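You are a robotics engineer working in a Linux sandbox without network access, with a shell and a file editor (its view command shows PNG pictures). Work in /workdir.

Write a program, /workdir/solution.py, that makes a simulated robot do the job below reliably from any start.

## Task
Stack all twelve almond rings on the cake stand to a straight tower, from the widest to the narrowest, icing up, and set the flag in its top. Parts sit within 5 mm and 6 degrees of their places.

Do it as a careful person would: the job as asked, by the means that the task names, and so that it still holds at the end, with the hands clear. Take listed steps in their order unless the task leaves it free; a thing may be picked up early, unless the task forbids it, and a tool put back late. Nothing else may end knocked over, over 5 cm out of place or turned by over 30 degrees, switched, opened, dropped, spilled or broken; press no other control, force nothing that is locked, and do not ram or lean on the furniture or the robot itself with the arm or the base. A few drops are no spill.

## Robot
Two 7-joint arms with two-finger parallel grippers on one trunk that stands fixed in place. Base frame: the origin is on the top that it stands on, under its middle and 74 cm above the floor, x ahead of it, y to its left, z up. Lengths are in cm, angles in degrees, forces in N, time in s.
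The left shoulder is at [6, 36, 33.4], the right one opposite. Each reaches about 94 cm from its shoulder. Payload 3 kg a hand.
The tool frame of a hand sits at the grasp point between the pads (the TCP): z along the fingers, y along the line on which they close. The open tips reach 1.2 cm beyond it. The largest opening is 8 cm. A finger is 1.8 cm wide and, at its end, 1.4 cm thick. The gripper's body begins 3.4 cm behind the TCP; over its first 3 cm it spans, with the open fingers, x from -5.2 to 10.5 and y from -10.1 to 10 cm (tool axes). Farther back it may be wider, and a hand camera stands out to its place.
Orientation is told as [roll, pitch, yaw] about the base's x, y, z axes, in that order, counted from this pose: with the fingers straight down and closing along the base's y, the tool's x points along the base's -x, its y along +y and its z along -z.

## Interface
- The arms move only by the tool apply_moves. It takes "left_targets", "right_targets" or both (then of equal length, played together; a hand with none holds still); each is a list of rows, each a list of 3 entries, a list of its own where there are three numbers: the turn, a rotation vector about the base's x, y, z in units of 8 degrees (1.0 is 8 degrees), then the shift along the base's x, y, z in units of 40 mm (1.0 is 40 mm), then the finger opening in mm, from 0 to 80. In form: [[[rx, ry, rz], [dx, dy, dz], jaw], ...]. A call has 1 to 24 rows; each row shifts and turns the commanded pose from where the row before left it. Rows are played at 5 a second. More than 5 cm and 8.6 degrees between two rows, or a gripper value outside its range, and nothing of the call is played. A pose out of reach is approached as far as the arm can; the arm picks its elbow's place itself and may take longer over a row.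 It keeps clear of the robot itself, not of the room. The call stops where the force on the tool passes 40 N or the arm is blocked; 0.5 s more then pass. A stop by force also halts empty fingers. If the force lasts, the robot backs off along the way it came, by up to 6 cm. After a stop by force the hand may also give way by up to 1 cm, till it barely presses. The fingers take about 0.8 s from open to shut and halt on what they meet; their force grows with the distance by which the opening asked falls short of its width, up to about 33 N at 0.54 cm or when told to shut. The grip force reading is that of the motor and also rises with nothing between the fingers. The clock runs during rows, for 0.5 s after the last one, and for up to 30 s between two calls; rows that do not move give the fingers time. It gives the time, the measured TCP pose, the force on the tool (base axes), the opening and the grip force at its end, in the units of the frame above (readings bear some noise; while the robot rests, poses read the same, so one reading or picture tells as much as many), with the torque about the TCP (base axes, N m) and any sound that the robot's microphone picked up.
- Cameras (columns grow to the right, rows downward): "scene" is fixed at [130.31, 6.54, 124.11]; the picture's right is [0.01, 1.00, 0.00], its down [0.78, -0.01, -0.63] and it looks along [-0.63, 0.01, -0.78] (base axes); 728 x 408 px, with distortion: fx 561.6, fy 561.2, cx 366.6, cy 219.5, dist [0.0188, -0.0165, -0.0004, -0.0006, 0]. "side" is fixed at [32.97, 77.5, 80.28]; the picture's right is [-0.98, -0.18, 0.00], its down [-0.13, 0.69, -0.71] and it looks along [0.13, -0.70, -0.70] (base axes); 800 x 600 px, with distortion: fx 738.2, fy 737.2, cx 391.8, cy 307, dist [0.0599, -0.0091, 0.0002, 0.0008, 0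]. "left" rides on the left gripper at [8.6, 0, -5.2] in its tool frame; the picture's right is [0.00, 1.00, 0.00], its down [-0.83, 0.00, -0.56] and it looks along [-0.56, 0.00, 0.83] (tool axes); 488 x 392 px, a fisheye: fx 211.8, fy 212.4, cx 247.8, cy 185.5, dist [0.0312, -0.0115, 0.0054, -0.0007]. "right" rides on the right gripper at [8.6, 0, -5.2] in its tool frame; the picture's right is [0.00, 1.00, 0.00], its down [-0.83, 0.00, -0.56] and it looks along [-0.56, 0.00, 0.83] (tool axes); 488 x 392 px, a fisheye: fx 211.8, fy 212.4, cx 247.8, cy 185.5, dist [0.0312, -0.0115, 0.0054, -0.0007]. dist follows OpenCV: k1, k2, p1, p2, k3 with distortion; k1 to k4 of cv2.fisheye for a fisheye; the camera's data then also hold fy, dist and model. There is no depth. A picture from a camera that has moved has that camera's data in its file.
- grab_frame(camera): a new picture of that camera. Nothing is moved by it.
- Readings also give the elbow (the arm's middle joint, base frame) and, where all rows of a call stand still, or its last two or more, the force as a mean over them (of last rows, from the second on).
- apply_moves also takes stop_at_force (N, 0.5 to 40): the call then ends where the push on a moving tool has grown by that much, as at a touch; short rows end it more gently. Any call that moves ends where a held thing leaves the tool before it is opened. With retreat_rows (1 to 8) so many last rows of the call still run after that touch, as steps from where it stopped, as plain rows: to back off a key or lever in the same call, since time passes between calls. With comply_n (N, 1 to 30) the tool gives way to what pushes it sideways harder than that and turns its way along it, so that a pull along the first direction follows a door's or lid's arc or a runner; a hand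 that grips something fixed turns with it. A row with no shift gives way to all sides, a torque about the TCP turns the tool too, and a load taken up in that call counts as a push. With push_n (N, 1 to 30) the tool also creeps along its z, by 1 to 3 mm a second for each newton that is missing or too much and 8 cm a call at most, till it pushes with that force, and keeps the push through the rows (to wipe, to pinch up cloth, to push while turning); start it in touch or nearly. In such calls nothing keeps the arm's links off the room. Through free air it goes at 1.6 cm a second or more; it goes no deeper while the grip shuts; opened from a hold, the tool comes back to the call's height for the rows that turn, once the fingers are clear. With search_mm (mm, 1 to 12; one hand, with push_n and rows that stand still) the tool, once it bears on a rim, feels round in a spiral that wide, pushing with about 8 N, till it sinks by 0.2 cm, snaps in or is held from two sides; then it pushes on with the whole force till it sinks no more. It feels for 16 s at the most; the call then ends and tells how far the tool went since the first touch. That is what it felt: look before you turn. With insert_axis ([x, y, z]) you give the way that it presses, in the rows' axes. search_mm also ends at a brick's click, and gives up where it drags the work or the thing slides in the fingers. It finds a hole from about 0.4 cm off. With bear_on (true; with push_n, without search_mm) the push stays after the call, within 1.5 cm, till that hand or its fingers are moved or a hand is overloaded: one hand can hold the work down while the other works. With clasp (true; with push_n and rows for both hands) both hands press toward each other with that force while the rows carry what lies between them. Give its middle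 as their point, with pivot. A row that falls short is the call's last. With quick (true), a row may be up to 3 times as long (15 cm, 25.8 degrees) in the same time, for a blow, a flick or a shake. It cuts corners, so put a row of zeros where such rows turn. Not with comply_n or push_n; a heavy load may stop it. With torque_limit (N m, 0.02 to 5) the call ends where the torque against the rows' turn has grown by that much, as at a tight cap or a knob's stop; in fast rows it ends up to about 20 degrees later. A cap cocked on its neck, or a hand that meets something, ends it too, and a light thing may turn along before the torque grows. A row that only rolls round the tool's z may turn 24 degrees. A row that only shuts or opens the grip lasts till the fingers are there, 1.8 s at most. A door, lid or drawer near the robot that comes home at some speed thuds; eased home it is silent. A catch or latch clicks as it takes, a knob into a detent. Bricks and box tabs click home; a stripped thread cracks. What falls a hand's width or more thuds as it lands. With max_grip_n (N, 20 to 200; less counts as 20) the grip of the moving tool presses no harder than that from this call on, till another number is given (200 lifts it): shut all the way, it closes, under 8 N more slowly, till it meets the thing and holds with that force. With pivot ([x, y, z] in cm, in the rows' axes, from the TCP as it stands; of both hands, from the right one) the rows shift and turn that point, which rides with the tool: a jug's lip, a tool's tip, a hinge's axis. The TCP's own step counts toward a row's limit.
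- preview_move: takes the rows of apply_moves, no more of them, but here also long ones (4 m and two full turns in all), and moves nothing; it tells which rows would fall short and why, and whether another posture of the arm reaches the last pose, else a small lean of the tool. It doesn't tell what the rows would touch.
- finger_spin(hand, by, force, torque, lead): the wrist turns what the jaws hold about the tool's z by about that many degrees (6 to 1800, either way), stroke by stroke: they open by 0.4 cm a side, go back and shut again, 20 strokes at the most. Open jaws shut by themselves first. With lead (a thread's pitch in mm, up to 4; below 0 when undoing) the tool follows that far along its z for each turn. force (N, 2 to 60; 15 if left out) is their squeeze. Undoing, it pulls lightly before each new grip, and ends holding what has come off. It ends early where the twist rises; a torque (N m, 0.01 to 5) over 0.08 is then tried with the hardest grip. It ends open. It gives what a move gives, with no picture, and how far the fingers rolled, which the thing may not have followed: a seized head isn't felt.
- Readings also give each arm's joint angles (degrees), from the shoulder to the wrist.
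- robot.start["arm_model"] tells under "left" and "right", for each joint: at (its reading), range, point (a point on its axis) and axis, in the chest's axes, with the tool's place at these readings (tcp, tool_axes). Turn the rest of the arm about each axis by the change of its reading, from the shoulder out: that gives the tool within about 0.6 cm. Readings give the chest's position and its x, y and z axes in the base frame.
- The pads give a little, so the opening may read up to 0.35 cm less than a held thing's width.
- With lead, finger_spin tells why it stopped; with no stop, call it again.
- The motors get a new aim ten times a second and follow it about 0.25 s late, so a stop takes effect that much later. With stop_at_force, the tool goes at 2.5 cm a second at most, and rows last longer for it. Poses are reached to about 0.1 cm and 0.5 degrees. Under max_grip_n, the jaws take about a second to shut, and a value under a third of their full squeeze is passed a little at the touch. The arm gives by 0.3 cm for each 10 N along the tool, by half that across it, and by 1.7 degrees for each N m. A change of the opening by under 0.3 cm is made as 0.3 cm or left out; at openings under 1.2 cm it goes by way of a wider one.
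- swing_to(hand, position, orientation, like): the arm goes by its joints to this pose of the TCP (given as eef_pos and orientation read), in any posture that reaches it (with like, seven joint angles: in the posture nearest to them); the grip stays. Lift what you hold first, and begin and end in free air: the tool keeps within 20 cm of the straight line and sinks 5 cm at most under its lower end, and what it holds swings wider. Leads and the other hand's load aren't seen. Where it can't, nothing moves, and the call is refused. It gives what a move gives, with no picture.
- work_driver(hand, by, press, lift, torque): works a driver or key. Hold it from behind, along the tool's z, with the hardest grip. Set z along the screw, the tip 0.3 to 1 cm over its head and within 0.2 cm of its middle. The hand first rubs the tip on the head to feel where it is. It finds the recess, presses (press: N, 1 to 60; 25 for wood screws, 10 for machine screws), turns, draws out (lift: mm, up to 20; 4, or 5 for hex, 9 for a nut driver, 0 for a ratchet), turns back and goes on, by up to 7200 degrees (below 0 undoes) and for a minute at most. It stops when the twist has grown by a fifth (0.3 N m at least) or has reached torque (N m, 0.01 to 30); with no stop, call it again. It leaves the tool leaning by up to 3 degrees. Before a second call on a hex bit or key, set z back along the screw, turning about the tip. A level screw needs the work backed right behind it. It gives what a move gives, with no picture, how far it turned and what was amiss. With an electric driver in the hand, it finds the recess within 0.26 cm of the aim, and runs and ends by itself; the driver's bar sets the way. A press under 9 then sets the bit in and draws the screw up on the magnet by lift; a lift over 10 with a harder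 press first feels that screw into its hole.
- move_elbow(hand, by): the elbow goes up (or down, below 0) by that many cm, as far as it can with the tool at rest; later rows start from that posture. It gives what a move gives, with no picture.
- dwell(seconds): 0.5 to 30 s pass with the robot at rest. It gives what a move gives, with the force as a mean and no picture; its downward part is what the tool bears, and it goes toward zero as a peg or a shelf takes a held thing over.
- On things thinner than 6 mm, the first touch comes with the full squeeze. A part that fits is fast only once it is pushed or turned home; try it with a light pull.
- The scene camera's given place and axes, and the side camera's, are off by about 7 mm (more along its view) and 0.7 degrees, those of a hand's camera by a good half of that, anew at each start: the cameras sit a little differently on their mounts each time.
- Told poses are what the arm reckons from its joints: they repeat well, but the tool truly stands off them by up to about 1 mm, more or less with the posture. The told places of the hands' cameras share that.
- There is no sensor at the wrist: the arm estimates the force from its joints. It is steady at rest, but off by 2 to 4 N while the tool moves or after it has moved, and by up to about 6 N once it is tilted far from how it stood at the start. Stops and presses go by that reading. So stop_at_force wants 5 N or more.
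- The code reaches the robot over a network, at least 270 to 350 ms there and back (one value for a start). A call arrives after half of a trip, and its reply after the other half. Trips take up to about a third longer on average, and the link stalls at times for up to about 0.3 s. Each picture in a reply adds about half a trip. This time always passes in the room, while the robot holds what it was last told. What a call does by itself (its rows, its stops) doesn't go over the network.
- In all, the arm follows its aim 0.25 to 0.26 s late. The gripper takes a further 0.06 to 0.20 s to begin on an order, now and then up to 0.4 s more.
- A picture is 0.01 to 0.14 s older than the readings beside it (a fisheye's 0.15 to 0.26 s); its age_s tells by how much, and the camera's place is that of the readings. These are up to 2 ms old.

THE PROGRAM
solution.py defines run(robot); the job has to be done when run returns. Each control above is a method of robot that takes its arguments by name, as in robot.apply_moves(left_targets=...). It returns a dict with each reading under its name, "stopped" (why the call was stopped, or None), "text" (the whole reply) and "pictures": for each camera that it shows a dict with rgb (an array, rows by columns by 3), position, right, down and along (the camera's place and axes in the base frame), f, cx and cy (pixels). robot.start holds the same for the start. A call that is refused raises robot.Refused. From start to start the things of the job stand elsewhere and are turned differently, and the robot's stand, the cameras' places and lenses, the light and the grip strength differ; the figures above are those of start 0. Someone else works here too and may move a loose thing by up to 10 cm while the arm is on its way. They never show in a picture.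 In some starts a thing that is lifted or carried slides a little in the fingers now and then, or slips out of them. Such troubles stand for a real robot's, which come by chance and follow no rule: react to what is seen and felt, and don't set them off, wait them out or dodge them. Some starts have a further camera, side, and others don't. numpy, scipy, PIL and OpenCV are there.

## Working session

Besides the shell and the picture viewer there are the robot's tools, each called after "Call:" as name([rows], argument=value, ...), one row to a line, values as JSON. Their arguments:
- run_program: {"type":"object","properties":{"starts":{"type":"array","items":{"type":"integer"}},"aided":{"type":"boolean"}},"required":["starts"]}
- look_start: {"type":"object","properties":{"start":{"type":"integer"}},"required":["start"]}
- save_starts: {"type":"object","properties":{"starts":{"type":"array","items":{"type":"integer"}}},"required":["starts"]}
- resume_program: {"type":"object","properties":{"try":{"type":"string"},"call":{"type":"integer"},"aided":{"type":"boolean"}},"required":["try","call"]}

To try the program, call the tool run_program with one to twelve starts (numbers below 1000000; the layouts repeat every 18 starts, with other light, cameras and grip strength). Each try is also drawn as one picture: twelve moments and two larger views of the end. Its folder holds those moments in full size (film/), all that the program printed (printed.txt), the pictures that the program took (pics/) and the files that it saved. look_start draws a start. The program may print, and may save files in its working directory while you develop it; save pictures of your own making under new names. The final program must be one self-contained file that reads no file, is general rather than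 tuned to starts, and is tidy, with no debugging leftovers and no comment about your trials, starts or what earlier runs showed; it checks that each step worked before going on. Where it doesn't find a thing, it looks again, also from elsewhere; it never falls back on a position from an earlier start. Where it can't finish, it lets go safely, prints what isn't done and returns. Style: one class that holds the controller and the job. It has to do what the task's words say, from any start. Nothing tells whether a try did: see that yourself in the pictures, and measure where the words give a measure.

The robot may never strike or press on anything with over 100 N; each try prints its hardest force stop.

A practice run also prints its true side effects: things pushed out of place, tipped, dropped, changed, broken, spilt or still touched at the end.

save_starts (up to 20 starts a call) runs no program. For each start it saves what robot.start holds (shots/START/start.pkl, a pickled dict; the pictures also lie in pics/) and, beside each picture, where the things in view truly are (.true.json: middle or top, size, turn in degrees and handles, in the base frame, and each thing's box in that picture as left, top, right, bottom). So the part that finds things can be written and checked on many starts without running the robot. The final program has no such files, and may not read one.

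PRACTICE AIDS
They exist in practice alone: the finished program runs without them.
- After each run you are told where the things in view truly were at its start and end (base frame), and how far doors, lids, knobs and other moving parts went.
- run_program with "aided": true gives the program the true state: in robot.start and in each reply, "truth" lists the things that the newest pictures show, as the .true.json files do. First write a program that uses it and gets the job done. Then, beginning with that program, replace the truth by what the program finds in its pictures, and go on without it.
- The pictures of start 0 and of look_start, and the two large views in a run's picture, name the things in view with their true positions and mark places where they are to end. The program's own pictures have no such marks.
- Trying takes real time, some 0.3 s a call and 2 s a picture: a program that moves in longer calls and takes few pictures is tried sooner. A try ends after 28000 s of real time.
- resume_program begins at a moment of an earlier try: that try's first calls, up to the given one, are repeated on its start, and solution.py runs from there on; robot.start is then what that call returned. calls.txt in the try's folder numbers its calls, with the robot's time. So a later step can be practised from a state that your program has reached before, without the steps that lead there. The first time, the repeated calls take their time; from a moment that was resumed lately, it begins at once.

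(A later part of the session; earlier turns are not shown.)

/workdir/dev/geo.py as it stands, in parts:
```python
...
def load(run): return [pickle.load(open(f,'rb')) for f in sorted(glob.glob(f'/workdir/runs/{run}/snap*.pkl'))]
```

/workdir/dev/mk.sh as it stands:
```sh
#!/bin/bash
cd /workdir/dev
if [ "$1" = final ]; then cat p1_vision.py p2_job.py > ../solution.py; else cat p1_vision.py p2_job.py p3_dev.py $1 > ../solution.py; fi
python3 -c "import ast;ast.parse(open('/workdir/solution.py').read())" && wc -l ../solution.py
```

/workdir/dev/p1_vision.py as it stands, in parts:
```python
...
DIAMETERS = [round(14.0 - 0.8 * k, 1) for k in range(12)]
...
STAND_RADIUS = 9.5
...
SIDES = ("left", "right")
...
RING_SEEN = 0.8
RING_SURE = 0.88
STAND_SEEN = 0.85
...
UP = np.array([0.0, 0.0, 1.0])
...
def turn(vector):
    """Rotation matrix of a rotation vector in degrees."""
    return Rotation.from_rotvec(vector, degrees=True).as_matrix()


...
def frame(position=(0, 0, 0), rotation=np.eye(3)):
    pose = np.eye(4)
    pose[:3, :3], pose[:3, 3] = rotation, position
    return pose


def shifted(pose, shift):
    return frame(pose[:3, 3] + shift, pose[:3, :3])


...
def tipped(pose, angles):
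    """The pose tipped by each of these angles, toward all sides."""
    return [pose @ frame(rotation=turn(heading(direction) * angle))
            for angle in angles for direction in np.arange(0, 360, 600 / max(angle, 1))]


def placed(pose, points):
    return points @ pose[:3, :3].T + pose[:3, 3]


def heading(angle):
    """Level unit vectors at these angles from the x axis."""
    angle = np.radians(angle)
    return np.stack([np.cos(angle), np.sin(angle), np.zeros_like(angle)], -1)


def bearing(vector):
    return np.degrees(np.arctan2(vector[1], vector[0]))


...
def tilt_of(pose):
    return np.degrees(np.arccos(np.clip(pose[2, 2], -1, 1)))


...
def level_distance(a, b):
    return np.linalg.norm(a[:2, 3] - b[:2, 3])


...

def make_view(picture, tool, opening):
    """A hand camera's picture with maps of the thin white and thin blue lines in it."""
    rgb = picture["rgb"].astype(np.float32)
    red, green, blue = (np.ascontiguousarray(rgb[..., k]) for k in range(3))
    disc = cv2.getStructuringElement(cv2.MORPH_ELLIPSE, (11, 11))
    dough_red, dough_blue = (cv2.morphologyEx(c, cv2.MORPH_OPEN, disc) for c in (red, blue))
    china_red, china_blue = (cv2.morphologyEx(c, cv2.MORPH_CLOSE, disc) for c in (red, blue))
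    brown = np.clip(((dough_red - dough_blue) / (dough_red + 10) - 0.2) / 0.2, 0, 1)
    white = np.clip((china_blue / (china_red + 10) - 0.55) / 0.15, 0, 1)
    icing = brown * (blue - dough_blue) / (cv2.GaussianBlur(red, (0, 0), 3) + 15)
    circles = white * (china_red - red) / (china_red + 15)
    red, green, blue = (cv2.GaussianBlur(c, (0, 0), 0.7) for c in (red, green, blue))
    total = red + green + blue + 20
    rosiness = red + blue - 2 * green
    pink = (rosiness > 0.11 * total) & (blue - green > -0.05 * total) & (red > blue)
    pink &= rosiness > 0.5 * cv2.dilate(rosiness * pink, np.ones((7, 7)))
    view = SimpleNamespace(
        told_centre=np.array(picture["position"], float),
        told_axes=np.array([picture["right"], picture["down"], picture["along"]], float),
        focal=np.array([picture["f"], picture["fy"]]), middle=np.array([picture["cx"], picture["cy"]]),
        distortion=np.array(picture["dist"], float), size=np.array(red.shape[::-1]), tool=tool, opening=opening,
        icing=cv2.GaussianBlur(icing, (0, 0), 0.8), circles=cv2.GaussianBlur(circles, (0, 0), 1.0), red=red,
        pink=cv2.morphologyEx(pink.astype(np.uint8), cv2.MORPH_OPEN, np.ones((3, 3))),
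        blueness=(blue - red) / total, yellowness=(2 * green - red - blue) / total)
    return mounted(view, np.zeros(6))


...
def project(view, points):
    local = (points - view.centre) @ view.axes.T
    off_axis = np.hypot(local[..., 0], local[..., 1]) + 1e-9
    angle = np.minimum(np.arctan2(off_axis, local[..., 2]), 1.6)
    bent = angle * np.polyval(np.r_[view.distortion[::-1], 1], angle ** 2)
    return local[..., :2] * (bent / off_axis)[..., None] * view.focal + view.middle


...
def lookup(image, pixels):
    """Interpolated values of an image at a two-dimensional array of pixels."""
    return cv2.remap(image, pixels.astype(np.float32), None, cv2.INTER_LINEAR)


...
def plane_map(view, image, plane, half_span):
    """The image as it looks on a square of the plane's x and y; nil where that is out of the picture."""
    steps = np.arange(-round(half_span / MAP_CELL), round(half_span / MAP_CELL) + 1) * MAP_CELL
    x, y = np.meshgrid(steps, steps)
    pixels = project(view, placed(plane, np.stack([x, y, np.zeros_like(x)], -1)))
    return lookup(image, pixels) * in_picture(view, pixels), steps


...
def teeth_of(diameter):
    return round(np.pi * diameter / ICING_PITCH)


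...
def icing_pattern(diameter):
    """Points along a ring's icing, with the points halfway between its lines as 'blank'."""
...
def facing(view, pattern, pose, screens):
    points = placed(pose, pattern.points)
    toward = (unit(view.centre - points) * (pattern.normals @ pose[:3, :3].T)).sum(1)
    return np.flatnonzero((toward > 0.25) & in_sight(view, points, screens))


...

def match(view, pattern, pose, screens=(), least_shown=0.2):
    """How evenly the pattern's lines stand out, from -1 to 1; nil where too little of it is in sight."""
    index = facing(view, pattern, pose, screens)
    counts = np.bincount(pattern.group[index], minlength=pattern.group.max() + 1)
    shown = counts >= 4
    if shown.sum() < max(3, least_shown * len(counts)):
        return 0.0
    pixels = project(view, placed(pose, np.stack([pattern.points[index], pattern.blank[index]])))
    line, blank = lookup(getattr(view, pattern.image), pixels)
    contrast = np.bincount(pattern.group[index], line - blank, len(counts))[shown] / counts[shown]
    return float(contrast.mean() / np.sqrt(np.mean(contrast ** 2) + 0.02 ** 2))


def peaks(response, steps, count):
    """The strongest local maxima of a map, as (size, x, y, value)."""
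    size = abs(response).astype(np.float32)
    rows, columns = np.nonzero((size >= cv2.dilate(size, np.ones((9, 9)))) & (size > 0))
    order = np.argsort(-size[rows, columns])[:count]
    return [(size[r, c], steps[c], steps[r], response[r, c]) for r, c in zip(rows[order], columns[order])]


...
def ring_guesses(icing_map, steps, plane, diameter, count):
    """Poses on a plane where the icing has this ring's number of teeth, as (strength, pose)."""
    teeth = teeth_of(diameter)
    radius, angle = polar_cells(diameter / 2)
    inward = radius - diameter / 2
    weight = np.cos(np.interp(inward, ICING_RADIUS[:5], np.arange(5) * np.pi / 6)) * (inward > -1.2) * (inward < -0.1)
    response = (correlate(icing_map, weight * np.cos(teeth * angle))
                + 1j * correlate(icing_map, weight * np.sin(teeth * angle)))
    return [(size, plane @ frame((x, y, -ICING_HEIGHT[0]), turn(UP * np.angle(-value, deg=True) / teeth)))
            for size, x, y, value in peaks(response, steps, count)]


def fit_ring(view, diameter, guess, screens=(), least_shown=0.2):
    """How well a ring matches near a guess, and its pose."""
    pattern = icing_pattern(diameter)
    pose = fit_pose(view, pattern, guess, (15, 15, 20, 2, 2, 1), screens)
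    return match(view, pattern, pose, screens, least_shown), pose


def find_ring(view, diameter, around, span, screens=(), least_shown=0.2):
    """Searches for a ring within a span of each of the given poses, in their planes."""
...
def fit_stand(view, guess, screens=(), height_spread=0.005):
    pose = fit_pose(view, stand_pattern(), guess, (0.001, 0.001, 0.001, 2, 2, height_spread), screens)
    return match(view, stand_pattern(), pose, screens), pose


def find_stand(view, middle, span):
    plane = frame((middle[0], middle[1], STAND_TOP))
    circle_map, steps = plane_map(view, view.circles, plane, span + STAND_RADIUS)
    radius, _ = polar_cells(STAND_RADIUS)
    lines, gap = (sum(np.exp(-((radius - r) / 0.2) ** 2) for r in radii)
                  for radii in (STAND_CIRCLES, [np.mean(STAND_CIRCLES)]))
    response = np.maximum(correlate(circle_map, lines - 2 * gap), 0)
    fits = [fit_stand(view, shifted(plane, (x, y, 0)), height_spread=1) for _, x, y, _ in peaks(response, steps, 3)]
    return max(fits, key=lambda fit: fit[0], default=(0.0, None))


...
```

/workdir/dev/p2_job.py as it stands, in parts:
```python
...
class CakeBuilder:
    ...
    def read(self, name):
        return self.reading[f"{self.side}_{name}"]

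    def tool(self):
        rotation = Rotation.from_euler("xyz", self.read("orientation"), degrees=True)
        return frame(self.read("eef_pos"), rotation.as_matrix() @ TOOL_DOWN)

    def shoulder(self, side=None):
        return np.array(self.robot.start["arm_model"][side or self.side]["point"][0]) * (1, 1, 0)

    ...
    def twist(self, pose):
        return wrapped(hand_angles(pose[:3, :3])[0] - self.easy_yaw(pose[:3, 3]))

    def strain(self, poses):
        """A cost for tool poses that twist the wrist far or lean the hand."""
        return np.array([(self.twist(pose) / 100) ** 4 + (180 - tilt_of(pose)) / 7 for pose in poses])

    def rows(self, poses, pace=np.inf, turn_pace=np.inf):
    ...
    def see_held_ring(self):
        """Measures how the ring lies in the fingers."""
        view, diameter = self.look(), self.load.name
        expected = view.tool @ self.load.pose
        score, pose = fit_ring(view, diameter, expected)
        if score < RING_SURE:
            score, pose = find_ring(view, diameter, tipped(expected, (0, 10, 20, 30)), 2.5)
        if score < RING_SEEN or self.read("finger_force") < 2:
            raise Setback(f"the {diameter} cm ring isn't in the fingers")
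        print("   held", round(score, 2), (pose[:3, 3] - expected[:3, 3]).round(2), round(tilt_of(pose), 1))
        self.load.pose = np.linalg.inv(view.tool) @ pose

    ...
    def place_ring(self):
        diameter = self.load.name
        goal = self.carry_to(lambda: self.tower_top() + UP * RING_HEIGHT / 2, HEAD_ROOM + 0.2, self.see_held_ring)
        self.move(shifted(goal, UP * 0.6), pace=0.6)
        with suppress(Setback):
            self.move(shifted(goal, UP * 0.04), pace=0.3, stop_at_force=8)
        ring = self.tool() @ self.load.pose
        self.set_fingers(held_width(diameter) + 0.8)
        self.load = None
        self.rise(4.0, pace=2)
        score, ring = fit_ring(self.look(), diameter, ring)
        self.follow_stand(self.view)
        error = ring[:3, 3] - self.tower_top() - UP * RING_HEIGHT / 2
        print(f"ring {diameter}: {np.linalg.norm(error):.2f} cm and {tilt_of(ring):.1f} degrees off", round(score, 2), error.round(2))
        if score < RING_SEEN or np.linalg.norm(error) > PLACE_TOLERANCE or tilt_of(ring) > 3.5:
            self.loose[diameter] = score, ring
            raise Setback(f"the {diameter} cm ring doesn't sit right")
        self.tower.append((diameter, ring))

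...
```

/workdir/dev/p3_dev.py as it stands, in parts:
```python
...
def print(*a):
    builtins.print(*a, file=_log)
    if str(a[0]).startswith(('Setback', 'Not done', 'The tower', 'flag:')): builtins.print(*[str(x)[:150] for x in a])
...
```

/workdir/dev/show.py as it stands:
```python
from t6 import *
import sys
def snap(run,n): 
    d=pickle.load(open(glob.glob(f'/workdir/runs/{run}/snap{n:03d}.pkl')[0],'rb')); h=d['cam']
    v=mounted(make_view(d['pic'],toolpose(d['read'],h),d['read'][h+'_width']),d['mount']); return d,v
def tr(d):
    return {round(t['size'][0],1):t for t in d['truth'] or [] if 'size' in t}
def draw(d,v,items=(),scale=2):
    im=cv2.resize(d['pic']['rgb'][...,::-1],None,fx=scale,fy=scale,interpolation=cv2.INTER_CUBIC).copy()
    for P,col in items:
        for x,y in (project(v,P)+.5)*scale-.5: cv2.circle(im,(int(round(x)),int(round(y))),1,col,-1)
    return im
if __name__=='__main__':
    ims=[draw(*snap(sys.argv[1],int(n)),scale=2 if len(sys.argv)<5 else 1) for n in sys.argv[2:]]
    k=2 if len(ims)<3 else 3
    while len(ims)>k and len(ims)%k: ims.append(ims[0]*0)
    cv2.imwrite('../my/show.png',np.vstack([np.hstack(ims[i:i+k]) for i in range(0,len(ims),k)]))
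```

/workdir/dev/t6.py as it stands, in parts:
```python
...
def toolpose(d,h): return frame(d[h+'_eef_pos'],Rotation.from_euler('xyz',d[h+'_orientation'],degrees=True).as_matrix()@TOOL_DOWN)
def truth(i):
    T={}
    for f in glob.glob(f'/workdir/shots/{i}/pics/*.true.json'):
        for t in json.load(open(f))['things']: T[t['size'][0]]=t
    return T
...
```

View /workdir/my/show.png

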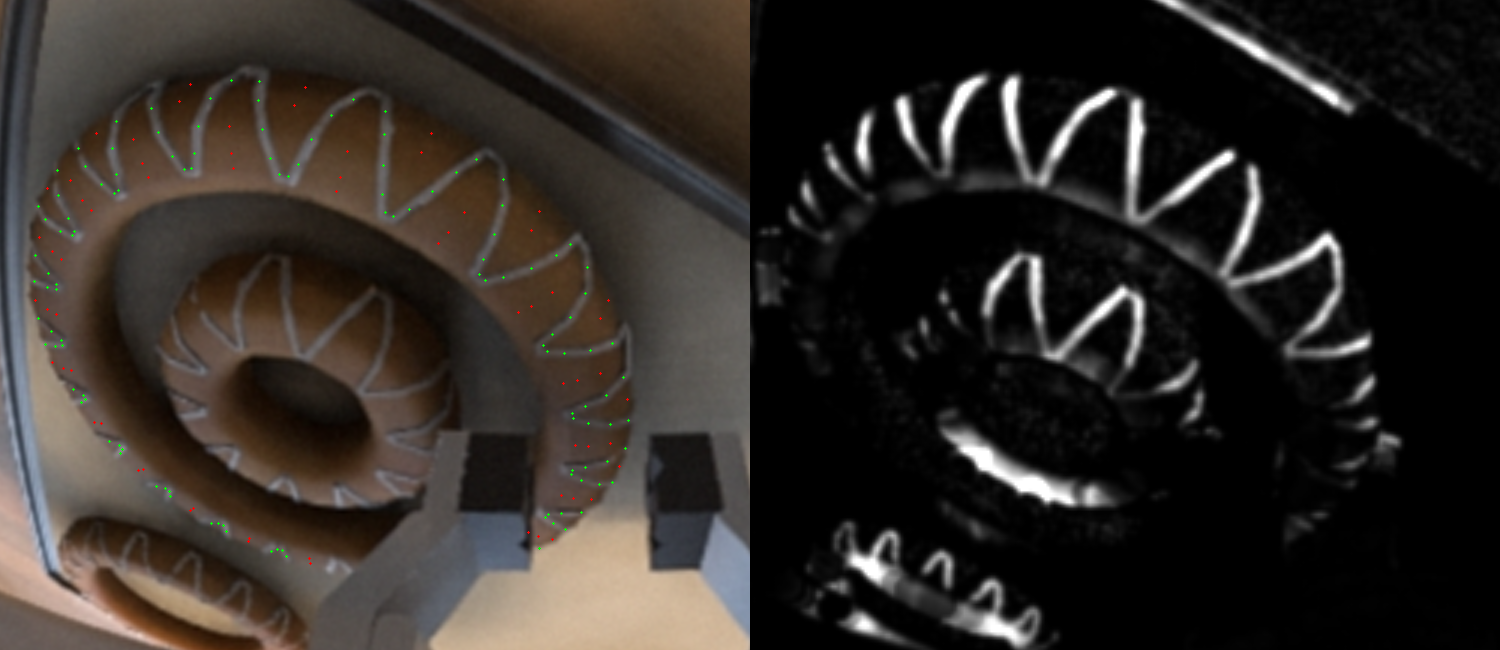

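```bash
cd /workdir; for r in 010_start14 010_start2 010_start12; do echo $r; grep -v "TRUE\|seen\|snap" runs/$r/printed.txt | grep -A14 -m1 "== ring 14" | cut -c1-190; done; grep -v "TRUE\|seen\|snap" runs/010_start1/printed.txt | sed -n 1,30p | cut -c1-170
```

```text
010_start14
== ring 14.0
      pv left hand would fall short: row 8, 9, 10 (row 8: the arm would meet the other arm; short by 2.7 cm and 3.0 degrees; no clear posture reaches the last pose from here; it does with th
      pv left hand would fall short: row 8, 9, 10 (row 8: the arm would meet the other arm; short by 1.8 cm and 3.0 degrees; another posture of the arm reaches the last pose)
      pv left hand would fall short: row 9, 10 (row 9: the arm would meet the other arm; short by 0.7 cm and 1.0 degrees; another posture of the arm reaches the last pose)
      mv t46 21 [13.93, -17.81, 12.0] [-0.2, 0.0, -125.6] w 2.36 0.1 F [1.8, 1.5, -0.8] q [55, 21, 26, 128, -16, 34, -33] pv 4
      pv left hand would fall short: row 3, 4, 5, 6, 7, 8, 9, 10 (row 3: the arm would meet the other arm; short by 0.8 cm and 8.0 degrees; no clear posture reaches the last pose from here; 
      pv left hand would fall short: row 3, 4, 5, 6, 7, 8, 9, 10, 11 (row 3: the arm would meet the other arm; short by 0.9 cm and 8.0 degrees; no clear posture reaches the last pose from he
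      pv left hand would fall short: row 3, 4, 5, 6, 7, 8, 9, 10, 11, 12, 13 (row 3: the arm would meet the other arm; short by 0.8 cm and 8.0 degrees; no clear posture reaches the last pose
Traceback (most recent call last):
  File "solution.py", line 1210, in run
    spy.job.build(); print('cpu', time.process_time() - t)
010_start2
== ring 14.0
      pv left hand would fall short: row 8, 9, 10 (row 8: the arm would meet the other arm; short by 0.6 cm and 1.0 degrees; no clear posture reaches the last pose from here; it does with th
      pv left hand would fall short: row 9, 10, 11 (row 9: the arm would meet the other arm; short by 2.1 cm and 4.0 degrees; another posture of the arm reaches the last pose)
      pv left hand would fall short: row 10, 11, 12 (row 10: the arm would meet the other arm; short by 1.0 cm and 2.0 degrees; another posture of the arm reaches the last pose)
      mv t85 22 [5.5, -14.08, 11.85] [0.1, 0.1, -123.5] w 2.39 0.2 F [0.1, -1.8, -1.3] q [39, 22, 49, 136, -31, 34, -11] pv 5
      pv left hand would fall short: row 3, 4, 5, 6, 7, 8 (row 3: the arm would meet the other arm; short by 0.4 cm and 0.0 degrees; another posture of the arm reaches the last pose)
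      pv left hand would fall short: row 3, 4, 5, 6, 7, 8 (row 3: the arm would meet the other arm; short by 1.0 cm and 1.0 degrees; another posture of the arm reaches the last pose)
      pv left hand would fall short: row 3, 4, 5, 6, 7, 8 (row 3: the arm would meet the other arm; short by 1.3 cm and 2.0 degrees; no clear posture reaches the last pose from here; it does
      mv t92 8 [16.67, -19.55, 10.84] [0.0, 0.1, -103.4] w 1.81 0.1 F [-2.1, -2.2, 1.3] q [40, 30, 39, 122, -31, 38, -3] pv 8
      pv left hand would fall short: row 3, 4, 5, 6, 7, 8, 9, 10, 11, 12, 13 (row 3: the arm would meet the other arm; short by 0.5 cm and 5.0 degrees; no clear posture reaches the last pose
      pv left hand would fall short: row 3, 4, 5, 6, 7, 8, 9, 10, 11, 12, 13, 14 (row 3: the arm would meet the other arm; short by 0.6 cm and 6.0 degrees; no clear posture reaches the last 
      pv left hand would fall short: row 2, 3, 4, 5, 6, 7, 8, 9 (row 2: the arm would meet the other arm; short by 0.9 cm and 1.0 degrees; another posture of the arm reaches the last pose)
Traceback (most recent call last):
010_start12
== ring 14.0
      mv t49 17 [54.75, -44.52, 11.31] [-0.1, -0.1, -45.4] w 1.76 0.0 F [-1.7, -0.4, 1.1] q [-22, 14, 11, 138, -6, 28, 40] pv 1
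      mv t54 10 [59.74, -45.97, 3.48] [0.0, 0.0, -5.3] w 1.76 0.0 F [-1.0, -0.4, -0.4] q [-25, 32, 13, 126, -17, 24, 7] pv 1
      mv t56 4 [59.74, -45.94, 2.77] [0.0, 0.0, -5.3] w 1.76 0.1 F [-0.9, -0.5, 0.8] q [-25, 33, 12, 126, -17, 23, 7] pv 0
      mv t57 3 [59.73, -45.94, 2.76] [0.0, 0.0, -5.3] w 2.86 0.1 F [-1.0, -0.5, 0.9] q [-25, 33, 12, 126, -17, 23, 7] pv 0
      mv t59 2 [59.73, -45.94, 2.76] [0.0, 0.0, -5.3] w 2.37 0.0 F [-0.9, -0.5, 0.9] q [-25, 33, 12, 126, -17, 23, 7] pv 0
      mv t60 4 [59.69, -45.98, 1.93] [0.0, 0.0, -5.3] w 2.37 0.0 F [-0.3, -1.2, 1.0] q [-24, 34, 12, 125, -18, 23, 7] pv 0
      mv t62 4 [59.69, -45.99, 1.94] [0.0, 0.0, -5.3] w 1.6 5.7 F [-0.3, -1.2, 1.1] q [-24, 34, 12, 125, -18, 22, 7] pv 0
   grip 1.47 1.6 5.7
      mv t64 4 [59.65, -45.99, 4.93] [-0.1, 0.0, -5.4] w 1.58 5.3 F [0.3, -0.9, -1.1] q [-26, 30, 14, 126, -16, 25, 6] pv 0
   held 0.97 [-0.01 -0.   -0.02] 0.5
      mv t69 16 [39.01, -18.08, 6.36] [0.5, 0.0, 29.9] w 1.58 5.4 F [-1.1, -0.8, -0.3] q [-4, 11, 27, 159, -22, 12, 14] pv 1
   held 0.97 [-0.02 -0.01 -0.02] 0.3
   stand 0.85 [-0.    0.05  0.  ]
      mv t71 3 [39.03, -18.04, 5.48] [0.5, 0.0, 29.9] w 1.58 5.1 F [-0.7, -0.2, 0.8] q [-2, 13, 24, 158, -26, 11, 17] pv 0
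      mv t7 15 [68.7, -52.81, 35.01] [-0.1, -0.1, -14.9] w 8.0 0.0 F [0.1, 2.0, 0.5] q [-7, 17, -9, 93, 3, 70, -2] pv 0
      mv t14 24 [36.97, 0.15, 22.26] [-0.1, 19.9, -88.7] w 2.37 0.0 F [-1.0, -1.9, -2.9] q [27, 5, 27, 128, -15, 65, -27] pv 1
      mv t20 17 [34.89, 6.82, 13.98] [0.0, 0.0, -8.6] w 2.37 0.0 F [0.0, -0.5, -1.1] q [22, -2, 24, 154, 1, 27, 36] pv 1
      mv t24 13 [43.4, 7.18, 13.22] [-0.2, 34.2, -43.8] w 2.37 0.1 F [0.1, -1.5, -1.3] q [20, 25, 19, 116, -10, 76, 2] pv 1
      mv t28 9 [29.25, 2.99, 11.78] [20.4, 14.7, -65.9] w 2.37 0.1 F [-2.3, -1.2, -1.5] q [34, 8, 27, 146, -36, 47, 21] pv 1
      mv t33 15 [44.62, 3.4, 11.75] [-20.6, 14.5, -111.2] w 2.37 0.1 F [0.6, -1.3, -0.6] q [17, 27, 26, 116, -18, 66, -54] pv 1
      mv t36 11 [30.7, 8.6, 13.32] [0.0, 33.8, -148.8] w 2.37 0.1 F [1.4, 1.6, 0.2] q [26, -4, 31, 158, -57, 39, -42] pv 1
      mv t41 12 [38.02, 6.29, 14.09] [0.1, 4.9, 171.1] w 2.37 0.1 F [0.1, -1.7, -1.4] q [24, 1, 19, 152, -8, 23, -139] pv 1
camera mount [-0.05  0.24  0.08  0.07  0.23 -0.22], residual 0.11 px
== ring 14.0
      pv left hand would fall short: row 8, 9, 10 (row 8: the arm would meet the other arm; short by 1.2 cm and 0.0 degrees; no clear posture reaches the last pose from h
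      pv left hand would fall short: row 8, 9, 10 (row 8: the arm would meet the other arm; short by 0.5 cm and 0.0 degrees; no clear posture reaches the last pose from h
      pv left hand would fall short: row 9, 10 (row 9: the arm would meet the other arm; short by 1.9 cm and 1.0 degrees; no clear posture reaches the last pose from here
      mv t50 20 [14.21, -17.9, 10.85] [0.1, 0.3, -129.0] w 1.77 0.1 F [-0.6, -0.8, -1.1] q [57, 22, 24, 128, -17, 33, -36] pv 12
      pv left hand would fall short: row 3, 4, 5, 6, 7, 8, 9 (row 3: the arm would meet the other arm; short by 0.9 cm and 8.0 degrees; no clear posture reaches the last 
      pv left hand would fall short: row 3, 4, 5, 6, 7, 8, 9, 10, 11 (row 3: the arm would meet the other arm; short by 0.8 cm and 7.0 degrees; no clear posture reaches t
      mv t56 13 [10.42, -8.29, 3.22] [0.1, 0.2, 170.9] w 1.77 0.1 F [0.4, -1.0, 0.4] q [51, 26, 26, 143, -40, 17, -75] pv 3
      mv t58 3 [10.43, -8.39, 2.66] [0.1, 0.2, 170.9] w 1.77 0.1 F [-1.8, -1.6, 0.2] q [52, 26, 25, 143, -41, 17, -74] pv 0
      mv t60 3 [10.44, -8.38, 2.66] [0.1, 0.2, 170.9] w 2.76 0.0 F [-1.8, -1.6, 0.1] q [52, 26, 25, 143, -41, 17, -74] pv 0
      mv t61 2 [10.44, -8.38, 2.66] [0.1, 0.2, 170.9] w 2.28 0.1 F [-1.9, -1.6, 0.2] q [52, 26, 25, 143, -41, 17, -74] pv 0
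      mv t63 4 [10.53, -8.38, 1.82] [0.1, 0.2, 170.9] w 2.28 0.1 F [-0.8, -1.2, -1.4] q [53, 28, 23, 142, -43, 16, -73] pv 0
      mv t65 4 [10.53, -8.38, 1.82] [0.1, 0.2, 170.9] w 1.63 6.2 F [-0.9, -1.3, -1.4] q [53, 28, 23, 142, -43, 16, -73] pv 0
   grip 1.47 1.63 6.2
      mv t66 4 [10.54, -8.34, 4.83] [0.0, 0.2, 171.0] w 1.63 6.2 F [1.0, 0.2, -1.6] q [48, 23, 30, 144, -37, 19, -78] pv 0
   held 0.88 [-0.03 -0.14 -0.01] 0.4
      mv t71 14 [32.67, 11.15, 6.25] [0.6, 0.2, -135.0] w 1.63 6.2 F [-0.7, 0.4, -1.9] q [18, 10, 20, 161, -20, 10, -77] pv 1
   held 0.93 [-0.06  0.02 -0.04] 0.2
   stand 0.85 [ 0.06 -0.04 -0.  ]
      mv t73 3 [32.69, 11.14, 5.34] [0.6, 0.2, -135.1] w 1.63 6.3 F [-0.5, -0.9, -2.8] q [20, 12, 17, 160, -24, 8, -74] pv 0
      mv t74 3 [32.71, 11.14, 4.9] [0.6, 0.2, -135.1] w 1.63 6.1 F [-1.3, -1.0, -2.2] q [24, 13, 13, 160, -24, 8, -75] pv 0
```

```bash
cd /workdir/dev; python3 - <<'EOF'
from show import *
import collections
# phase of the pattern against the true yaw
ph=collections.defaultdict(list)
for run in ('006_start0','010_start1','010_start12','010_start2'):
    for f in sorted(glob.glob(f'/workdir/runs/{run}/snap*.pkl'))[9:45:2]:
        d,v=snap(run,int(f[-7:-4]))
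        for D,t in tr(d).items():
            if D in DIAMETERS and t['name']=='almond ring' and np.linalg.norm(np.array(t['centre'])-v.centre)<24 and t['tilt']==0:
                n=teeth_of(D)
                q,p=max((fit_ring(v,D,frame(t['centre'],turn(UP*(t['yaw']+a*360/n)))) for a in np.arange(0,1,.2)),key=lambda f:f[0])
                if q>.9: ph[D].append(round(((bearing(p[:3,0])-t['yaw'])*n/360)%1,2))
for D in sorted(ph): print(D,teeth_of(D),ph[D][:14])
EOF
```

```text
5.2 9 [np.float64(0.99), np.float64(0.99), np.float64(0.01), np.float64(0.01), np.float64(0.01), np.float64(0.98)]
6.0 10 [np.float64(0.98), np.float64(0.99), np.float64(0.99), np.float64(1.0), np.float64(1.0)]
6.8 12 [np.float64(0.99), np.float64(0.01), np.float64(0.99), np.float64(0.99), np.float64(1.0)]
7.6 13 [np.float64(0.99), np.float64(1.0), np.float64(1.0), np.float64(0.99), np.float64(0.01), np.float64(0.0), np.float64(0.99)]
8.4 14 [np.float64(0.99), np.float64(1.0), np.float64(1.0), np.float64(0.03), np.float64(0.0), np.float64(1.0), np.float64(1.0), np.float64(0.0), np.float64(0.99), np.float64(0.99), np.float64(0.02), np.float64(0.97)]
9.2 16 [np.float64(0.97), np.float64(0.96), np.float64(0.96)]
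10.0 17 [np.float64(0.0), np.float64(0.0), np.float64(0.98), np.float64(0.99), np.float64(0.0), np.float64(0.0), np.float64(0.0), np.float64(0.99), np.float64(0.99), np.float64(0.99), np.float64(0.01), np.float64(0.98), np.float64(0.98)]
10.8 18 [np.float64(1.0), np.float64(0.99), np.float64(0.99), np.float64(0.98), np.float64(0.98), np.float64(0.11)]
11.6 20 [np.float64(0.97), np.float64(0.99), np.float64(0.98), np.float64(0.98)]
12.4 21 [np.float64(0.98), np.float64(0.98), np.float64(0.98), np.float64(0.99), np.float64(0.0), np.float64(0.99)]
13.2 22 [np.float64(0.98), np.float64(0.02), np.float64(0.99), np.float64(0.0), np.float64(0.03), np.float64(0.97), np.float64(0.97)]
14.0 24 [np.float64(0.98), np.float64(0.0), np.float64(0.99), np.float64(0.01), np.float64(0.99), np.float64(1.0), np.float64(0.96), np.float64(0.97)]
```

```bash
cd /workdir/dev; cat > t16.py <<'EOF'
from show import *
import p1_vision as P, sys
def chans(pic):
    rgb=pic['rgb'].astype(np.float32); return [np.ascontiguousarray(rgb[...,k]) for k in range(3)]
def disc(n): return cv2.getStructuringElement(cv2.MORPH_ELLIPSE,(n,n))
G=lambda a,s: cv2.GaussianBlur(a,(0,0),s)
def F0(pic,v): return v.icing
def mk(n,lo,hi,dil,pre=0,mix=0):
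    def F(pic,v):
        r,g,b=chans(pic)
        if pre: r,g,b=G(r,pre),G(g,pre),G(b,pre)
        br=cv2.morphologyEx(G((r-b)/(r+10),0.7),cv2.MORPH_CLOSE,disc(dil))
        gate=np.clip((br-lo)/(hi-lo),0,1)
        c=b-mix*r
        return G(gate*cv2.morphologyEx(c,cv2.MORPH_TOPHAT,disc(n))/(G(r,3)+15)/(1-mix),0.8)
    return F
FE={'F0':F0,'7 .15-.3':mk(7,.15,.3,7),'9 .15-.3':mk(9,.15,.3,9),'7 .1-.25':mk(7,.1,.25,7),'7 .2-.4':mk(7,.2,.4,7),'7 mix.4':mk(7,.15,.3,7,0,.4),'9 mix.4':mk(9,.15,.3,9,0,.4),'5 mix.3':mk(5,.15,.3,7,0,.3)}
def contrasts(view,pattern,pose,screens):
    index=facing(view,pattern,pose,screens)
    counts=np.bincount(pattern.group[index],minlength=pattern.group.max()+1); shown=counts>=4
    if shown.sum()<3: return np.zeros(0),0
    line,blank=lookup(view.icing,project(view,placed(pose,np.stack([pattern.points[index],pattern.blank[index]]))))
    return np.bincount(pattern.group[index],line-blank,len(counts))[shown]/counts[shown],shown.mean()
def data(runs,step):
    for run in runs:
        for f in sorted(glob.glob(f'/workdir/runs/{run}/snap*.pkl'))[9:50:step]:
            yield (run,int(f[-7:-4]),*snap(run,int(f[-7:-4])))
if __name__=='__main__':
  rng=np.random.default_rng(0); res={k:[] for k in FE}
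  for run,n,d,v in data(('006_start0','010_start1','010_start12','010_start2','010_start14'),2):
    T=[(D,frame(np.array(t['centre'])-[.08,0,.05],turn(UP*t['yaw']))) for D,t in tr(d).items() if t['name']=='almond ring' and t['tilt']==0]
    maps={k:F(d['pic'],v) for k,F in FE.items()}
    for D,p in T:
        dist=np.linalg.norm(p[:3,3]-v.centre)
        if dist>28 or any(q[2,3]>p[2,3]+.5 and level_distance(p,q)<4 for _,q in T): continue
        fal=[(D,shifted(p,heading(rng.uniform(0,360))*rng.uniform(1.2,5))@frame(rotation=turn(UP*rng.uniform(0,360)))) for _ in range(2)]
        for k in FE:
            v.icing=maps[k]
            for true,(DD,g) in [(1,(D,p))]+[(0,x) for x in fal]:
                q,pp=fit_ring(v,DD,g); c,sh=contrasts(v,icing_pattern(DD),pp,())
                if sh<.3 or (not true and level_distance(pp,p)<.4): continue
                res[k].append((true,dist,sh,q,np.clip(c/.06,-1,1).mean(),np.tanh(c/.08).mean(),np.linalg.norm(pp[:3,3]-p[:3,3]),tilt_of(pp)))
  for k,r in res.items():
    r=np.array(r); t=r[r[:,0]==1]; f=r[r[:,0]==0]
    print('%-9s n%d/%d'%(k,len(t),len(f)),' | '.join('true %s false %s'%(np.percentile(t[:,j],[1,5,25]).round(2),np.percentile(f[:,j],[95,99,100]).round(2)) for j in (3,4)),'err',np.percentile(t[:,6],[50,95]).round(2),np.percentile(t[:,7],[50,95]).round(1))
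EOF
time python3 t16.py
```

```text
F0        n137/244 true [0.59 0.66 0.76] false [0.62 0.75 0.84] | true [0.42 0.57 0.73] false [0.49 0.69 0.76] err [0.16 0.56] [0.4 2.8]
7 .15-.3  n136/248 true [0.63 0.64 0.8 ] false [0.6  0.7  0.78] | true [0.47 0.49 0.72] false [0.43 0.59 0.69] err [0.14 0.43] [0.5 2.8]
9 .15-.3  n137/246 true [0.58 0.66 0.83] false [0.61 0.69 0.77] | true [0.34 0.56 0.84] false [0.48 0.58 0.84] err [0.15 0.43] [0.4 2.7]
7 .1-.25  n136/248 true [0.7  0.71 0.86] false [0.58 0.73 0.88] | true [0.53 0.7  0.91] false [0.42 0.67 0.81] err [0.14 0.39] [0.4 2.4]
7 .2-.4   n136/248 true [0.52 0.57 0.8 ] false [0.59 0.75 0.77] | true [0.29 0.37 0.67] false [0.47 0.61 0.73] err [0.15 0.37] [0.6 2.5]
7 mix.4   n138/246 true [0.48 0.66 0.8 ] false [0.58 0.7  0.79] | true [0.22 0.58 0.74] false [0.44 0.6  0.74] err [0.14 0.45] [0.4 2.8]
9 mix.4   n137/245 true [0.5  0.7  0.84] false [0.62 0.72 0.8 ] | true [0.13 0.66 0.93] false [0.48 0.62 0.7 ] err [0.15 0.43] [0.5 2.2]
5 mix.3   n137/244 true [0.52 0.67 0.8 ] false [0.54 0.64 0.78] | true [0.29 0.56 0.75] false [0.4  0.49 0.7 ] err [0.14 0.6 ] [0.5 3.9]
real	0m30.310s
user	0m30.277s
sys	0m0.148s
```

```bash
cd /workdir/dev; cat > t17.py <<'EOF'
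from t16 import *
def dog(s1,s2,lo,hi,mix=0,gain=2.):
    def F(pic,v):
        r,g,b=chans(pic)
        br=cv2.morphologyEx(G((r-b)/(r+10),0.7),cv2.MORPH_CLOSE,disc(9))
        gate=np.clip((br-lo)/(hi-lo),0,1); c=b-mix*r
        return gain*gate*(G(c,s1)-G(c,s2))/(G(r,3)+15)/(1-mix)
    return F
def both(n,lo,hi):
    def F(pic,v):
        r,g,b=[G(c,.7) for c in chans(pic)]; w=(b+5)/(r+10)
        gate=np.clip((1-cv2.morphologyEx(w,cv2.MORPH_OPEN,disc(9))-lo)/(hi-lo),0,1)
        a=cv2.morphologyEx(b,cv2.MORPH_TOPHAT,disc(n))/(G(r,3)+15); c=cv2.morphologyEx(w,cv2.MORPH_TOPHAT,disc(n))
        return gate*np.sqrt(a*c)*1.2
    return F
FE={'9 .05-.2':mk(9,.05,.2,9),'7 .05-.2':mk(7,.05,.2,9),'7 nogate':mk(7,-9,-8,7),'9 mix.4 .05':mk(9,.05,.2,9,0,.4),'7 mix.3 .05':mk(7,.05,.2,9,0,.3),
 'dog.8 2':dog(.8,2,.05,.2),'dog mix':dog(.8,2,.05,.2,.4),'dog1 2.5mix':dog(1,2.5,.05,.2,.4),'both9':both(9,.05,.2),'both7':both(7,.05,.2)}
def pts(view,pattern,pose):
    index=facing(view,pattern,pose,())
    line,blank=lookup(view.icing,project(view,placed(pose,np.stack([pattern.points[index],pattern.blank[index]]))))
    return line-blank
if __name__=='__main__':
  rng=np.random.default_rng(0); res={k:[] for k in FE}
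  for run,n,d,v in data(('006_start0','010_start1','010_start12','010_start2','010_start14'),1):
    T=[(D,frame(np.array(t['centre'])-[.08,0,.05],turn(UP*t['yaw']))) for D,t in tr(d).items() if t['name']=='almond ring' and t['tilt']==0]
    maps={k:F(d['pic'],v) for k,F in FE.items()}
    for D,p in T:
        dist=np.linalg.norm(p[:3,3]-v.centre)
        if dist>25 or any(q[2,3]>p[2,3]+.5 and level_distance(p,q)<4 for _,q in T): continue
        fal=[(D,shifted(p,heading(rng.uniform(0,360))*rng.uniform(1.2,5))@frame(rotation=turn(UP*rng.uniform(0,360)))) for _ in range(2)]
        for k in FE:
            v.icing=maps[k]
            for true,(DD,g) in [(1,(D,p))]+[(0,x) for x in fal]:
                q,pp=fit_ring(v,DD,g); c,sh=contrasts(v,icing_pattern(DD),pp,())
                if sh<.4 or (not true and level_distance(pp,p)<.4): continue
                res[k].append((true,dist,sh,q,np.clip(c/.06,-1,1).mean(),np.clip(pts(v,icing_pattern(DD),pp)/.04,-1,1).mean(),np.linalg.norm(pp[:3,3]-p[:3,3]),tilt_of(pp)))
  for k,r in res.items():
    r=np.array(r); t=r[r[:,0]==1]; f=r[r[:,0]==0]; nr=t[t[:,1]<17]
    print('%-11s n%d/%d'%(k,len(t),len(f)),'|'.join('%s %s'%(np.percentile(t[:,j],[1,5]).round(2),np.percentile(f[:,j],[95,99]).round(2)) for j in (3,4,5)),'err',np.percentile(nr[:,6],[50,95]).round(2),np.percentile(nr[:,7],[50,95]).round(1))
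EOF
time python3 t17.py
```

```text
9 .05-.2    n211/408 [0.58 0.83] [0.62 0.71]|[0.33 0.93] [0.47 0.62]|[0.48 0.88] [0.29 0.39] err [0.11 0.19] [0.4 0.8]
7 .05-.2    n211/406 [0.72 0.83] [0.61 0.72]|[0.54 0.93] [0.47 0.63]|[0.58 0.88] [0.25 0.39] err [0.11 0.19] [0.4 0.8]
7 nogate    n211/407 [0.71 0.88] [0.61 0.69]|[0.55 0.94] [0.47 0.62]|[0.58 0.88] [0.27 0.39] err [0.11 0.19] [0.4 0.7]
9 mix.4 .05 n211/408 [0.55 0.85] [0.65 0.75]|[0.5  0.96] [0.52 0.65]|[0.44 0.93] [0.28 0.41] err [0.12 0.19] [0.4 0.8]
7 mix.3 .05 n211/402 [0.61 0.84] [0.6 0.7]|[0.5  0.96] [0.47 0.6 ]|[0.49 0.9 ] [0.26 0.36] err [0.12 0.19] [0.4 0.8]
dog.8 2     n210/415 [0.77 0.89] [0.65 0.75]|[0.59 0.95] [0.55 0.71]|[0.57 0.86] [0.29 0.4 ] err [0.1  0.18] [0.4 0.9]
dog mix     n211/413 [0.66 0.91] [0.67 0.76]|[0.5  0.96] [0.57 0.73]|[0.25 0.92] [0.28 0.4 ] err [0.1  0.18] [0.4 0.8]
dog1 2.5mix n211/409 [0.48 0.91] [0.67 0.83]|[0.24 0.96] [0.63 0.81]|[0.38 0.92] [0.3  0.47] err [0.1  0.19] [0.4 0.8]
both9       n210/411 [0.7  0.88] [0.61 0.73]|[0.54 0.98] [0.47 0.6 ]|[0.58 0.89] [0.26 0.38] err [0.12 0.19] [0.4 0.7]
both7       n209/409 [0.66 0.87] [0.59 0.69]|[0.53 0.93] [0.45 0.59]|[0.5  0.83] [0.24 0.37] err [0.11 0.19] [0.4 0.7]
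real	1m0.943s
user	1m0.745s
sys	0m0.253s
```

```bash
cd /workdir/dev; cat > t18.py <<'EOF'
from t17 import *
FE={k:FE[k] for k in ('7 .05-.2','9 mix.4 .05','both9','dog mix')}; FE['F0']=F0
def views():
    for i in range(18):
        d=pickle.load(open(f'/workdir/shots/{i}/start.pkl','rb')); T={D:t for D,t in truth(i).items()}
        for h in SIDES: yield d['pictures'][h],make_view(d['pictures'][h],toolpose(d,h),8),T
    for run,n,d,v in data(('006_start0','010_start1','010_start12','010_start2'),1):
        if d['tag'][-1]=='approach_ring' and v.tool[2,3]>8 and n<30: yield d['pic'],v,tr(d)
res={k:[] for k in FE}
for pic,v,T in views():
    maps={k:F(pic,v) for k,F in FE.items()}
    for k in FE:
        v.icing=maps[k]; plane=frame((*v.tool[:2,3],1.7)); m,st=plane_map(v,v.icing,plane,30)
        for D in DIAMETERS:
            t=T.get(D); t=t if t and t['name']=='almond ring' else None; got=False
            for sz,g in ring_guesses(m,st,plane,D,2):
                q,p=fit_ring(v,D,g); c,sh=contrasts(v,icing_pattern(D),p,())
                if sh<.75: continue
                ok=t is not None and np.linalg.norm(p[:2,3]-t['centre'][:2])<1.6; got|=ok
                x=pts(v,icing_pattern(D),p)
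                res[k].append((ok,np.linalg.norm(p[:3,3]-v.centre),q,np.clip(x/.04,-1,1).mean(),np.clip(x/.02,-1,1).mean()))
for k,r in res.items():
    r=np.array(r)
    for lo,hi in ((0,30),(30,42),(42,70)):
        s=r[(r[:,1]>lo)&(r[:,1]<=hi)]; t=s[s[:,0]==1]; f=s[s[:,0]==0]
        print('%-11s %d n%d/%d'%(k,hi,len(t),len(f)),'|'.join('%s %s'%(np.percentile(t[:,j],[2,10,50]).round(2),np.percentile(f[:,j],[95,99,100]).round(2)) for j in (2,3,4)))
EOF
time python3 t18.py
```

```text
7 .05-.2    30 n46/259 [0.75 0.92 0.97] [0.85 0.88 0.9 ]|[0.7  0.91 0.98] [0.72 0.81 0.84]|[0.77 0.93 0.98] [0.75 0.81 0.85]
7 .05-.2    42 n87/512 [0.86 0.91 0.94] [0.82 0.85 0.92]|[0.72 0.8  0.89] [0.64 0.72 0.89]|[0.77 0.83 0.92] [0.66 0.73 0.91]
7 .05-.2    70 n18/147 [0.87 0.87 0.89] [0.82 0.92 0.96]|[0.71 0.72 0.76] [0.62 0.85 0.89]|[0.73 0.75 0.79] [0.64 0.88 0.9 ]
9 mix.4 .05 30 n44/264 [0.92 0.93 0.97] [0.85 0.89 0.9 ]|[0.92 0.94 0.98] [0.74 0.81 0.88]|[0.92 0.95 0.98] [0.76 0.82 0.89]
9 mix.4 .05 42 n90/538 [0.83 0.92 0.95] [0.83 0.87 0.96]|[0.64 0.78 0.88] [0.64 0.78 0.88]|[0.66 0.81 0.9 ] [0.66 0.78 0.88]
9 mix.4 .05 70 n15/118 [0.88 0.88 0.91] [0.82 0.85 0.89]|[0.69 0.71 0.76] [0.62 0.66 0.83]|[0.72 0.73 0.81] [0.64 0.67 0.87]
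both9       30 n44/255 [0.91 0.93 0.97] [0.84 0.88 0.91]|[0.88 0.91 0.97] [0.73 0.78 0.88]|[0.9  0.92 0.98] [0.73 0.81 0.88]
both9       42 n90/542 [0.74 0.91 0.94] [0.83 0.86 0.97]|[0.59 0.73 0.85] [0.65 0.74 0.88]|[0.62 0.77 0.88] [0.66 0.76 0.89]
both9       70 n16/141 [0.85 0.86 0.9 ] [0.83 0.87 0.93]|[0.63 0.66 0.74] [0.65 0.74 0.85]|[0.67 0.7  0.77] [0.66 0.78 0.88]
dog mix     30 n50/203 [0.73 0.94 0.99] [0.87 0.91 0.92]|[0.41 0.95 1.  ] [0.74 0.84 0.88]|[0.44 0.96 1.  ] [0.73 0.85 0.9 ]
dog mix     42 n92/538 [0.81 0.94 0.98] [0.87 0.91 0.98]|[0.72 0.89 0.96] [0.71 0.85 0.92]|[0.73 0.89 0.97] [0.72 0.86 0.93]
dog mix     70 n16/154 [0.76 0.9  0.94] [0.82 0.9  0.94]|[0.62 0.82 0.87] [0.66 0.69 0.95]|[0.62 0.82 0.87] [0.66 0.69 0.96]
F0          30 n44/266 [0.84 0.92 0.97] [0.84 0.89 0.9 ]|[0.84 0.9  0.98] [0.72 0.8  0.85]|[0.87 0.91 0.98] [0.74 0.81 0.87]
F0          42 n91/521 [0.78 0.88 0.94] [0.82 0.85 0.94]|[0.62 0.73 0.85] [0.62 0.7  0.88]|[0.67 0.75 0.86] [0.64 0.73 0.89]
F0          70 n16/168 [0.57 0.82 0.88] [0.79 0.88 0.95]|[0.31 0.58 0.69] [0.59 0.74 0.87]|[0.31 0.61 0.71] [0.6  0.75 0.9 ]
real	3m10.106s
user	3m7.832s
sys	0m2.519s
```

```bash
cd /workdir/dev; python3 - <<'EOF'
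s=open('p1_vision.py').read()
def rep(a,b):
    global s
    assert s.count(a)==1,a
    s=s.replace(a,b)
a=s.index('def make_view'); b=s.index('    total = red + green')
s=s[:a]+'''def blurred(image, sigma):
    return cv2.GaussianBlur(image, (0, 0), sigma)


def make_view(picture, tool, opening):
    """A hand camera's picture with maps of its white lines on brown, its blue lines on white and its colours."""
    red, green, blue = (picture["rgb"][..., k].astype(np.float32) for k in range(3))
    disc = cv2.getStructuringElement(cv2.MORPH_ELLIPSE, (9, 9))
    light = blurred(red, 3) + 15
    warmth = blurred((red - blue) / (red + 10), 0.7)
    brown = np.clip((cv2.morphologyEx(warmth, cv2.MORPH_CLOSE, disc) - 0.05) / 0.15, 0, 1)
    white = np.clip((0.45 - cv2.morphologyEx(warmth, cv2.MORPH_CLOSE, disc)) / 0.15, 0, 1)
    pale = (blue - 0.4 * red) / 0.6
    icing = 2 * brown * (blurred(pale, 0.8) - blurred(pale, 2)) / light
    circles = 2 * white * (blurred(red, 2.5) - blurred(red, 1)) / light
    red, green, blue = (blurred(channel, 0.7) for channel in (red, green, blue))
'''+s[b:]
rep("icing=cv2.GaussianBlur(icing, (0, 0), 0.8), circles=cv2.GaussianBlur(circles, (0, 0), 1.0), red=red,","icing=icing, circles=circles, red=red,")
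a=s.index('def match('); b=s.index('def peaks')
s=s[:a]+'''def match(view, pattern, pose, screens=(), least_shown=0.2):
    """The share of the pattern's lines that stands out, from -1 to 1; nil where too little of it is in sight."""
    index = facing(view, pattern, pose, screens)
    groups = np.bincount(pattern.group[index], minlength=pattern.group.max() + 1) >= 4
    if groups.sum() < max(3, least_shown * len(groups)):
        return 0.0
    pixels = project(view, placed(pose, np.stack([pattern.points[index], pattern.blank[index]])))
    line, blank = lookup(getattr(view, pattern.image), pixels)
    return float(np.clip((line - blank) / 0.04, -1, 1).mean())


'''+s[b:]
rep('''def peaks(response, steps, count):
    """The strongest local maxima of a map, as (size, x, y, value)."""
    size = abs(response).astype(np.float32)
''','''def peaks(response, steps, count, border):
    """The strongest local maxima of a map that keep a distance from its border, as (size, x, y, value)."""
    within = abs(steps) <= steps[-1] - border
    size = (abs(response) * within * within[:, None]).astype(np.float32)
''')
rep("peaks(response, steps, count)]","peaks(response, steps, count, diameter / 2)]")
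rep('''    fits = [fit_stand(view, shifted(plane, (x, y, 0)), height_spread=1) for _, x, y, _ in peaks(response, steps, 3)]
''','''    fits = [fit_stand(view, shifted(plane, (x, y, 0)), height_spread=1)
            for _, x, y, _ in peaks(response, steps, 3, STAND_RADIUS)]
''')
rep("RING_SURE = 0.88","RING_FOLLOWED = 0.65")
open('p1_vision.py','w').write(s)
s=open('p2_job.py').read()
s=s.replace('RING_SURE','RING_FOLLOWED')
rep('''        if score < RING_SEEN or self.read("finger_force") < 2:''','''        if score < RING_FOLLOWED or self.read("finger_force") < 2:''')
rep('''        if score < RING_FOLLOWED:
            score, pose = find_ring(view, diameter, tipped(expected, (0, 10, 20, 30)), 2.5)
''','''        if score < RING_SEEN:
            score, pose = max((score, pose), find_ring(view, diameter, tipped(expected, (0, 10, 20, 30)), 2.5),
                              key=lambda fit: fit[0])
''')
rep("if score < RING_SEEN or np.linalg.norm(error)","if score < RING_FOLLOWED or np.linalg.norm(error)")
rep('''        """A cost for tool poses that twist the wrist far or lean the hand."""
        return np.array([(self.twist(pose) / 100) ** 4 + (180 - tilt_of(pose)) / 7 for pose in poses])
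''','''        """A cost for tool poses that twist the wrist far, lean the hand or bring it near an arm's foot."""
        wrists = poses[:, :3, 3] - 12 * poses[:, :3, 2]
        crowding = sum(np.maximum(0, 28 - np.linalg.norm((wrists - self.shoulder(side))[:, :2], axis=1)) for side in SIDES)
        return np.array([(self.twist(pose) / 100) ** 4 + (180 - tilt_of(pose)) / 7 for pose in poses]) + crowding / 1.5
''')
open('p2_job.py','w').write(s)
EOF
cat > t19.py <<'EOF'
from show import *
T_,F_=[],[]
for i in range(18):
    d=pickle.load(open(f'/workdir/shots/{i}/start.pkl','rb')); T=truth(i)
    for h in SIDES:
        v=make_view(d['pictures'][h],toolpose(d,h),8); q,p=find_stand(v,v.tool[:3,3],34)
        (T_ if p is not None and np.linalg.norm(p[:2,3]-T[19.0]['centre'][:2])<2 else F_).append(round(q,2))
print(sorted(T_),sorted(F_))
for run in ('006_start0','010_start1','010_start12'):
    L=[];Fa=[]
    for f in sorted(glob.glob(f'/workdir/runs/{run}/snap*.pkl'))[3:]:
        d,v=snap(run,int(f[-7:-4]))
        if d['tag'][-1] in('see_held_ring','place_ring','calibrate','see_marzipan') and d['stand'] is not None and level_distance(v.tool,d['stand'])<10:
            sc=list(d['tower'])+([(d['load']['name'],v.tool@d['load']['pose'])] if d['load'] and d['load']['name']!='flag' else [])
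            if run[:3]=='006': sc=sc[:max(0,int((v.tool[2,3]-3.4)/1.3)-1)]+sc[12:]
            q,p=fit_stand(v,d['stand'],sc); L.append('%.2f/%.2f'%(q,level_distance(p,d['stand'])))
            Fa.append(round(max(fit_stand(v,shifted(d['stand'],heading(a)*r),sc)[0] for a in(0,90,180,270) for r in (1.6,3,6)),2))
    print(run,' '.join(L)); print('   false',max(Fa))
EOF
python3 t19.py
```

```text
[0.39, 0.77, 0.79, 0.94, 0.97, 0.99, 0.99, 0.99, 1.0, 1.0, 1.0, 1.0, 1.0, 1.0, 1.0, 1.0, 1.0, 1.0, 1.0, 1.0, 1.0, 1.0, 1.0, 1.0, 1.0, 1.0, 1.0] [0.06, 0.12, 0.14, 0.15, 0.15, 0.17, 0.2, 0.22, 0.22]
006_start0 0.80/0.44 0.41/0.26 0.99/0.15 0.15/0.20 0.52/0.46 0.10/0.37 0.99/0.01 0.77/0.02 0.98/0.01 0.80/0.01 1.00/0.01 0.95/0.02 1.00/0.03 1.00/0.02 1.00/0.01 1.00/0.01 1.00/0.03 1.00/0.00 1.00/0.01 1.00/0.03 1.00/0.03 1.00/0.01 1.00/0.01 1.00/0.00 1.00/0.01 1.00/0.01 1.00/0.03 0.99/0.03 1.00/0.01 1.00/0.02 0.99/0.01 0.99/0.02 0.99/0.04 0.99/0.01
   false 0.39
010_start1 0.80/0.22 1.00/0.32 0.63/0.38 0.94/0.45 0.83/0.53 0.74/0.45 0.98/0.07 0.73/0.04 0.88/0.05 0.76/0.03
   false 0.65
010_start12 0.13/0.01 0.04/0.32 -0.01/0.10 0.02/0.13 0.25/0.03 0.42/0.25 0.99/0.03 0.65/0.02 0.99/0.03 0.76/0.03
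   false 0.41
```

```bash
cd /workdir/dev; sed -i 's/^STAND_SEEN = .*/STAND_SEEN = 0.7/; s/^STAND_FOLLOWED = .*/STAND_FOLLOWED = 0.5/' p1_vision.py; ./mk.sh
```

```text
1230 ../solution.py
```

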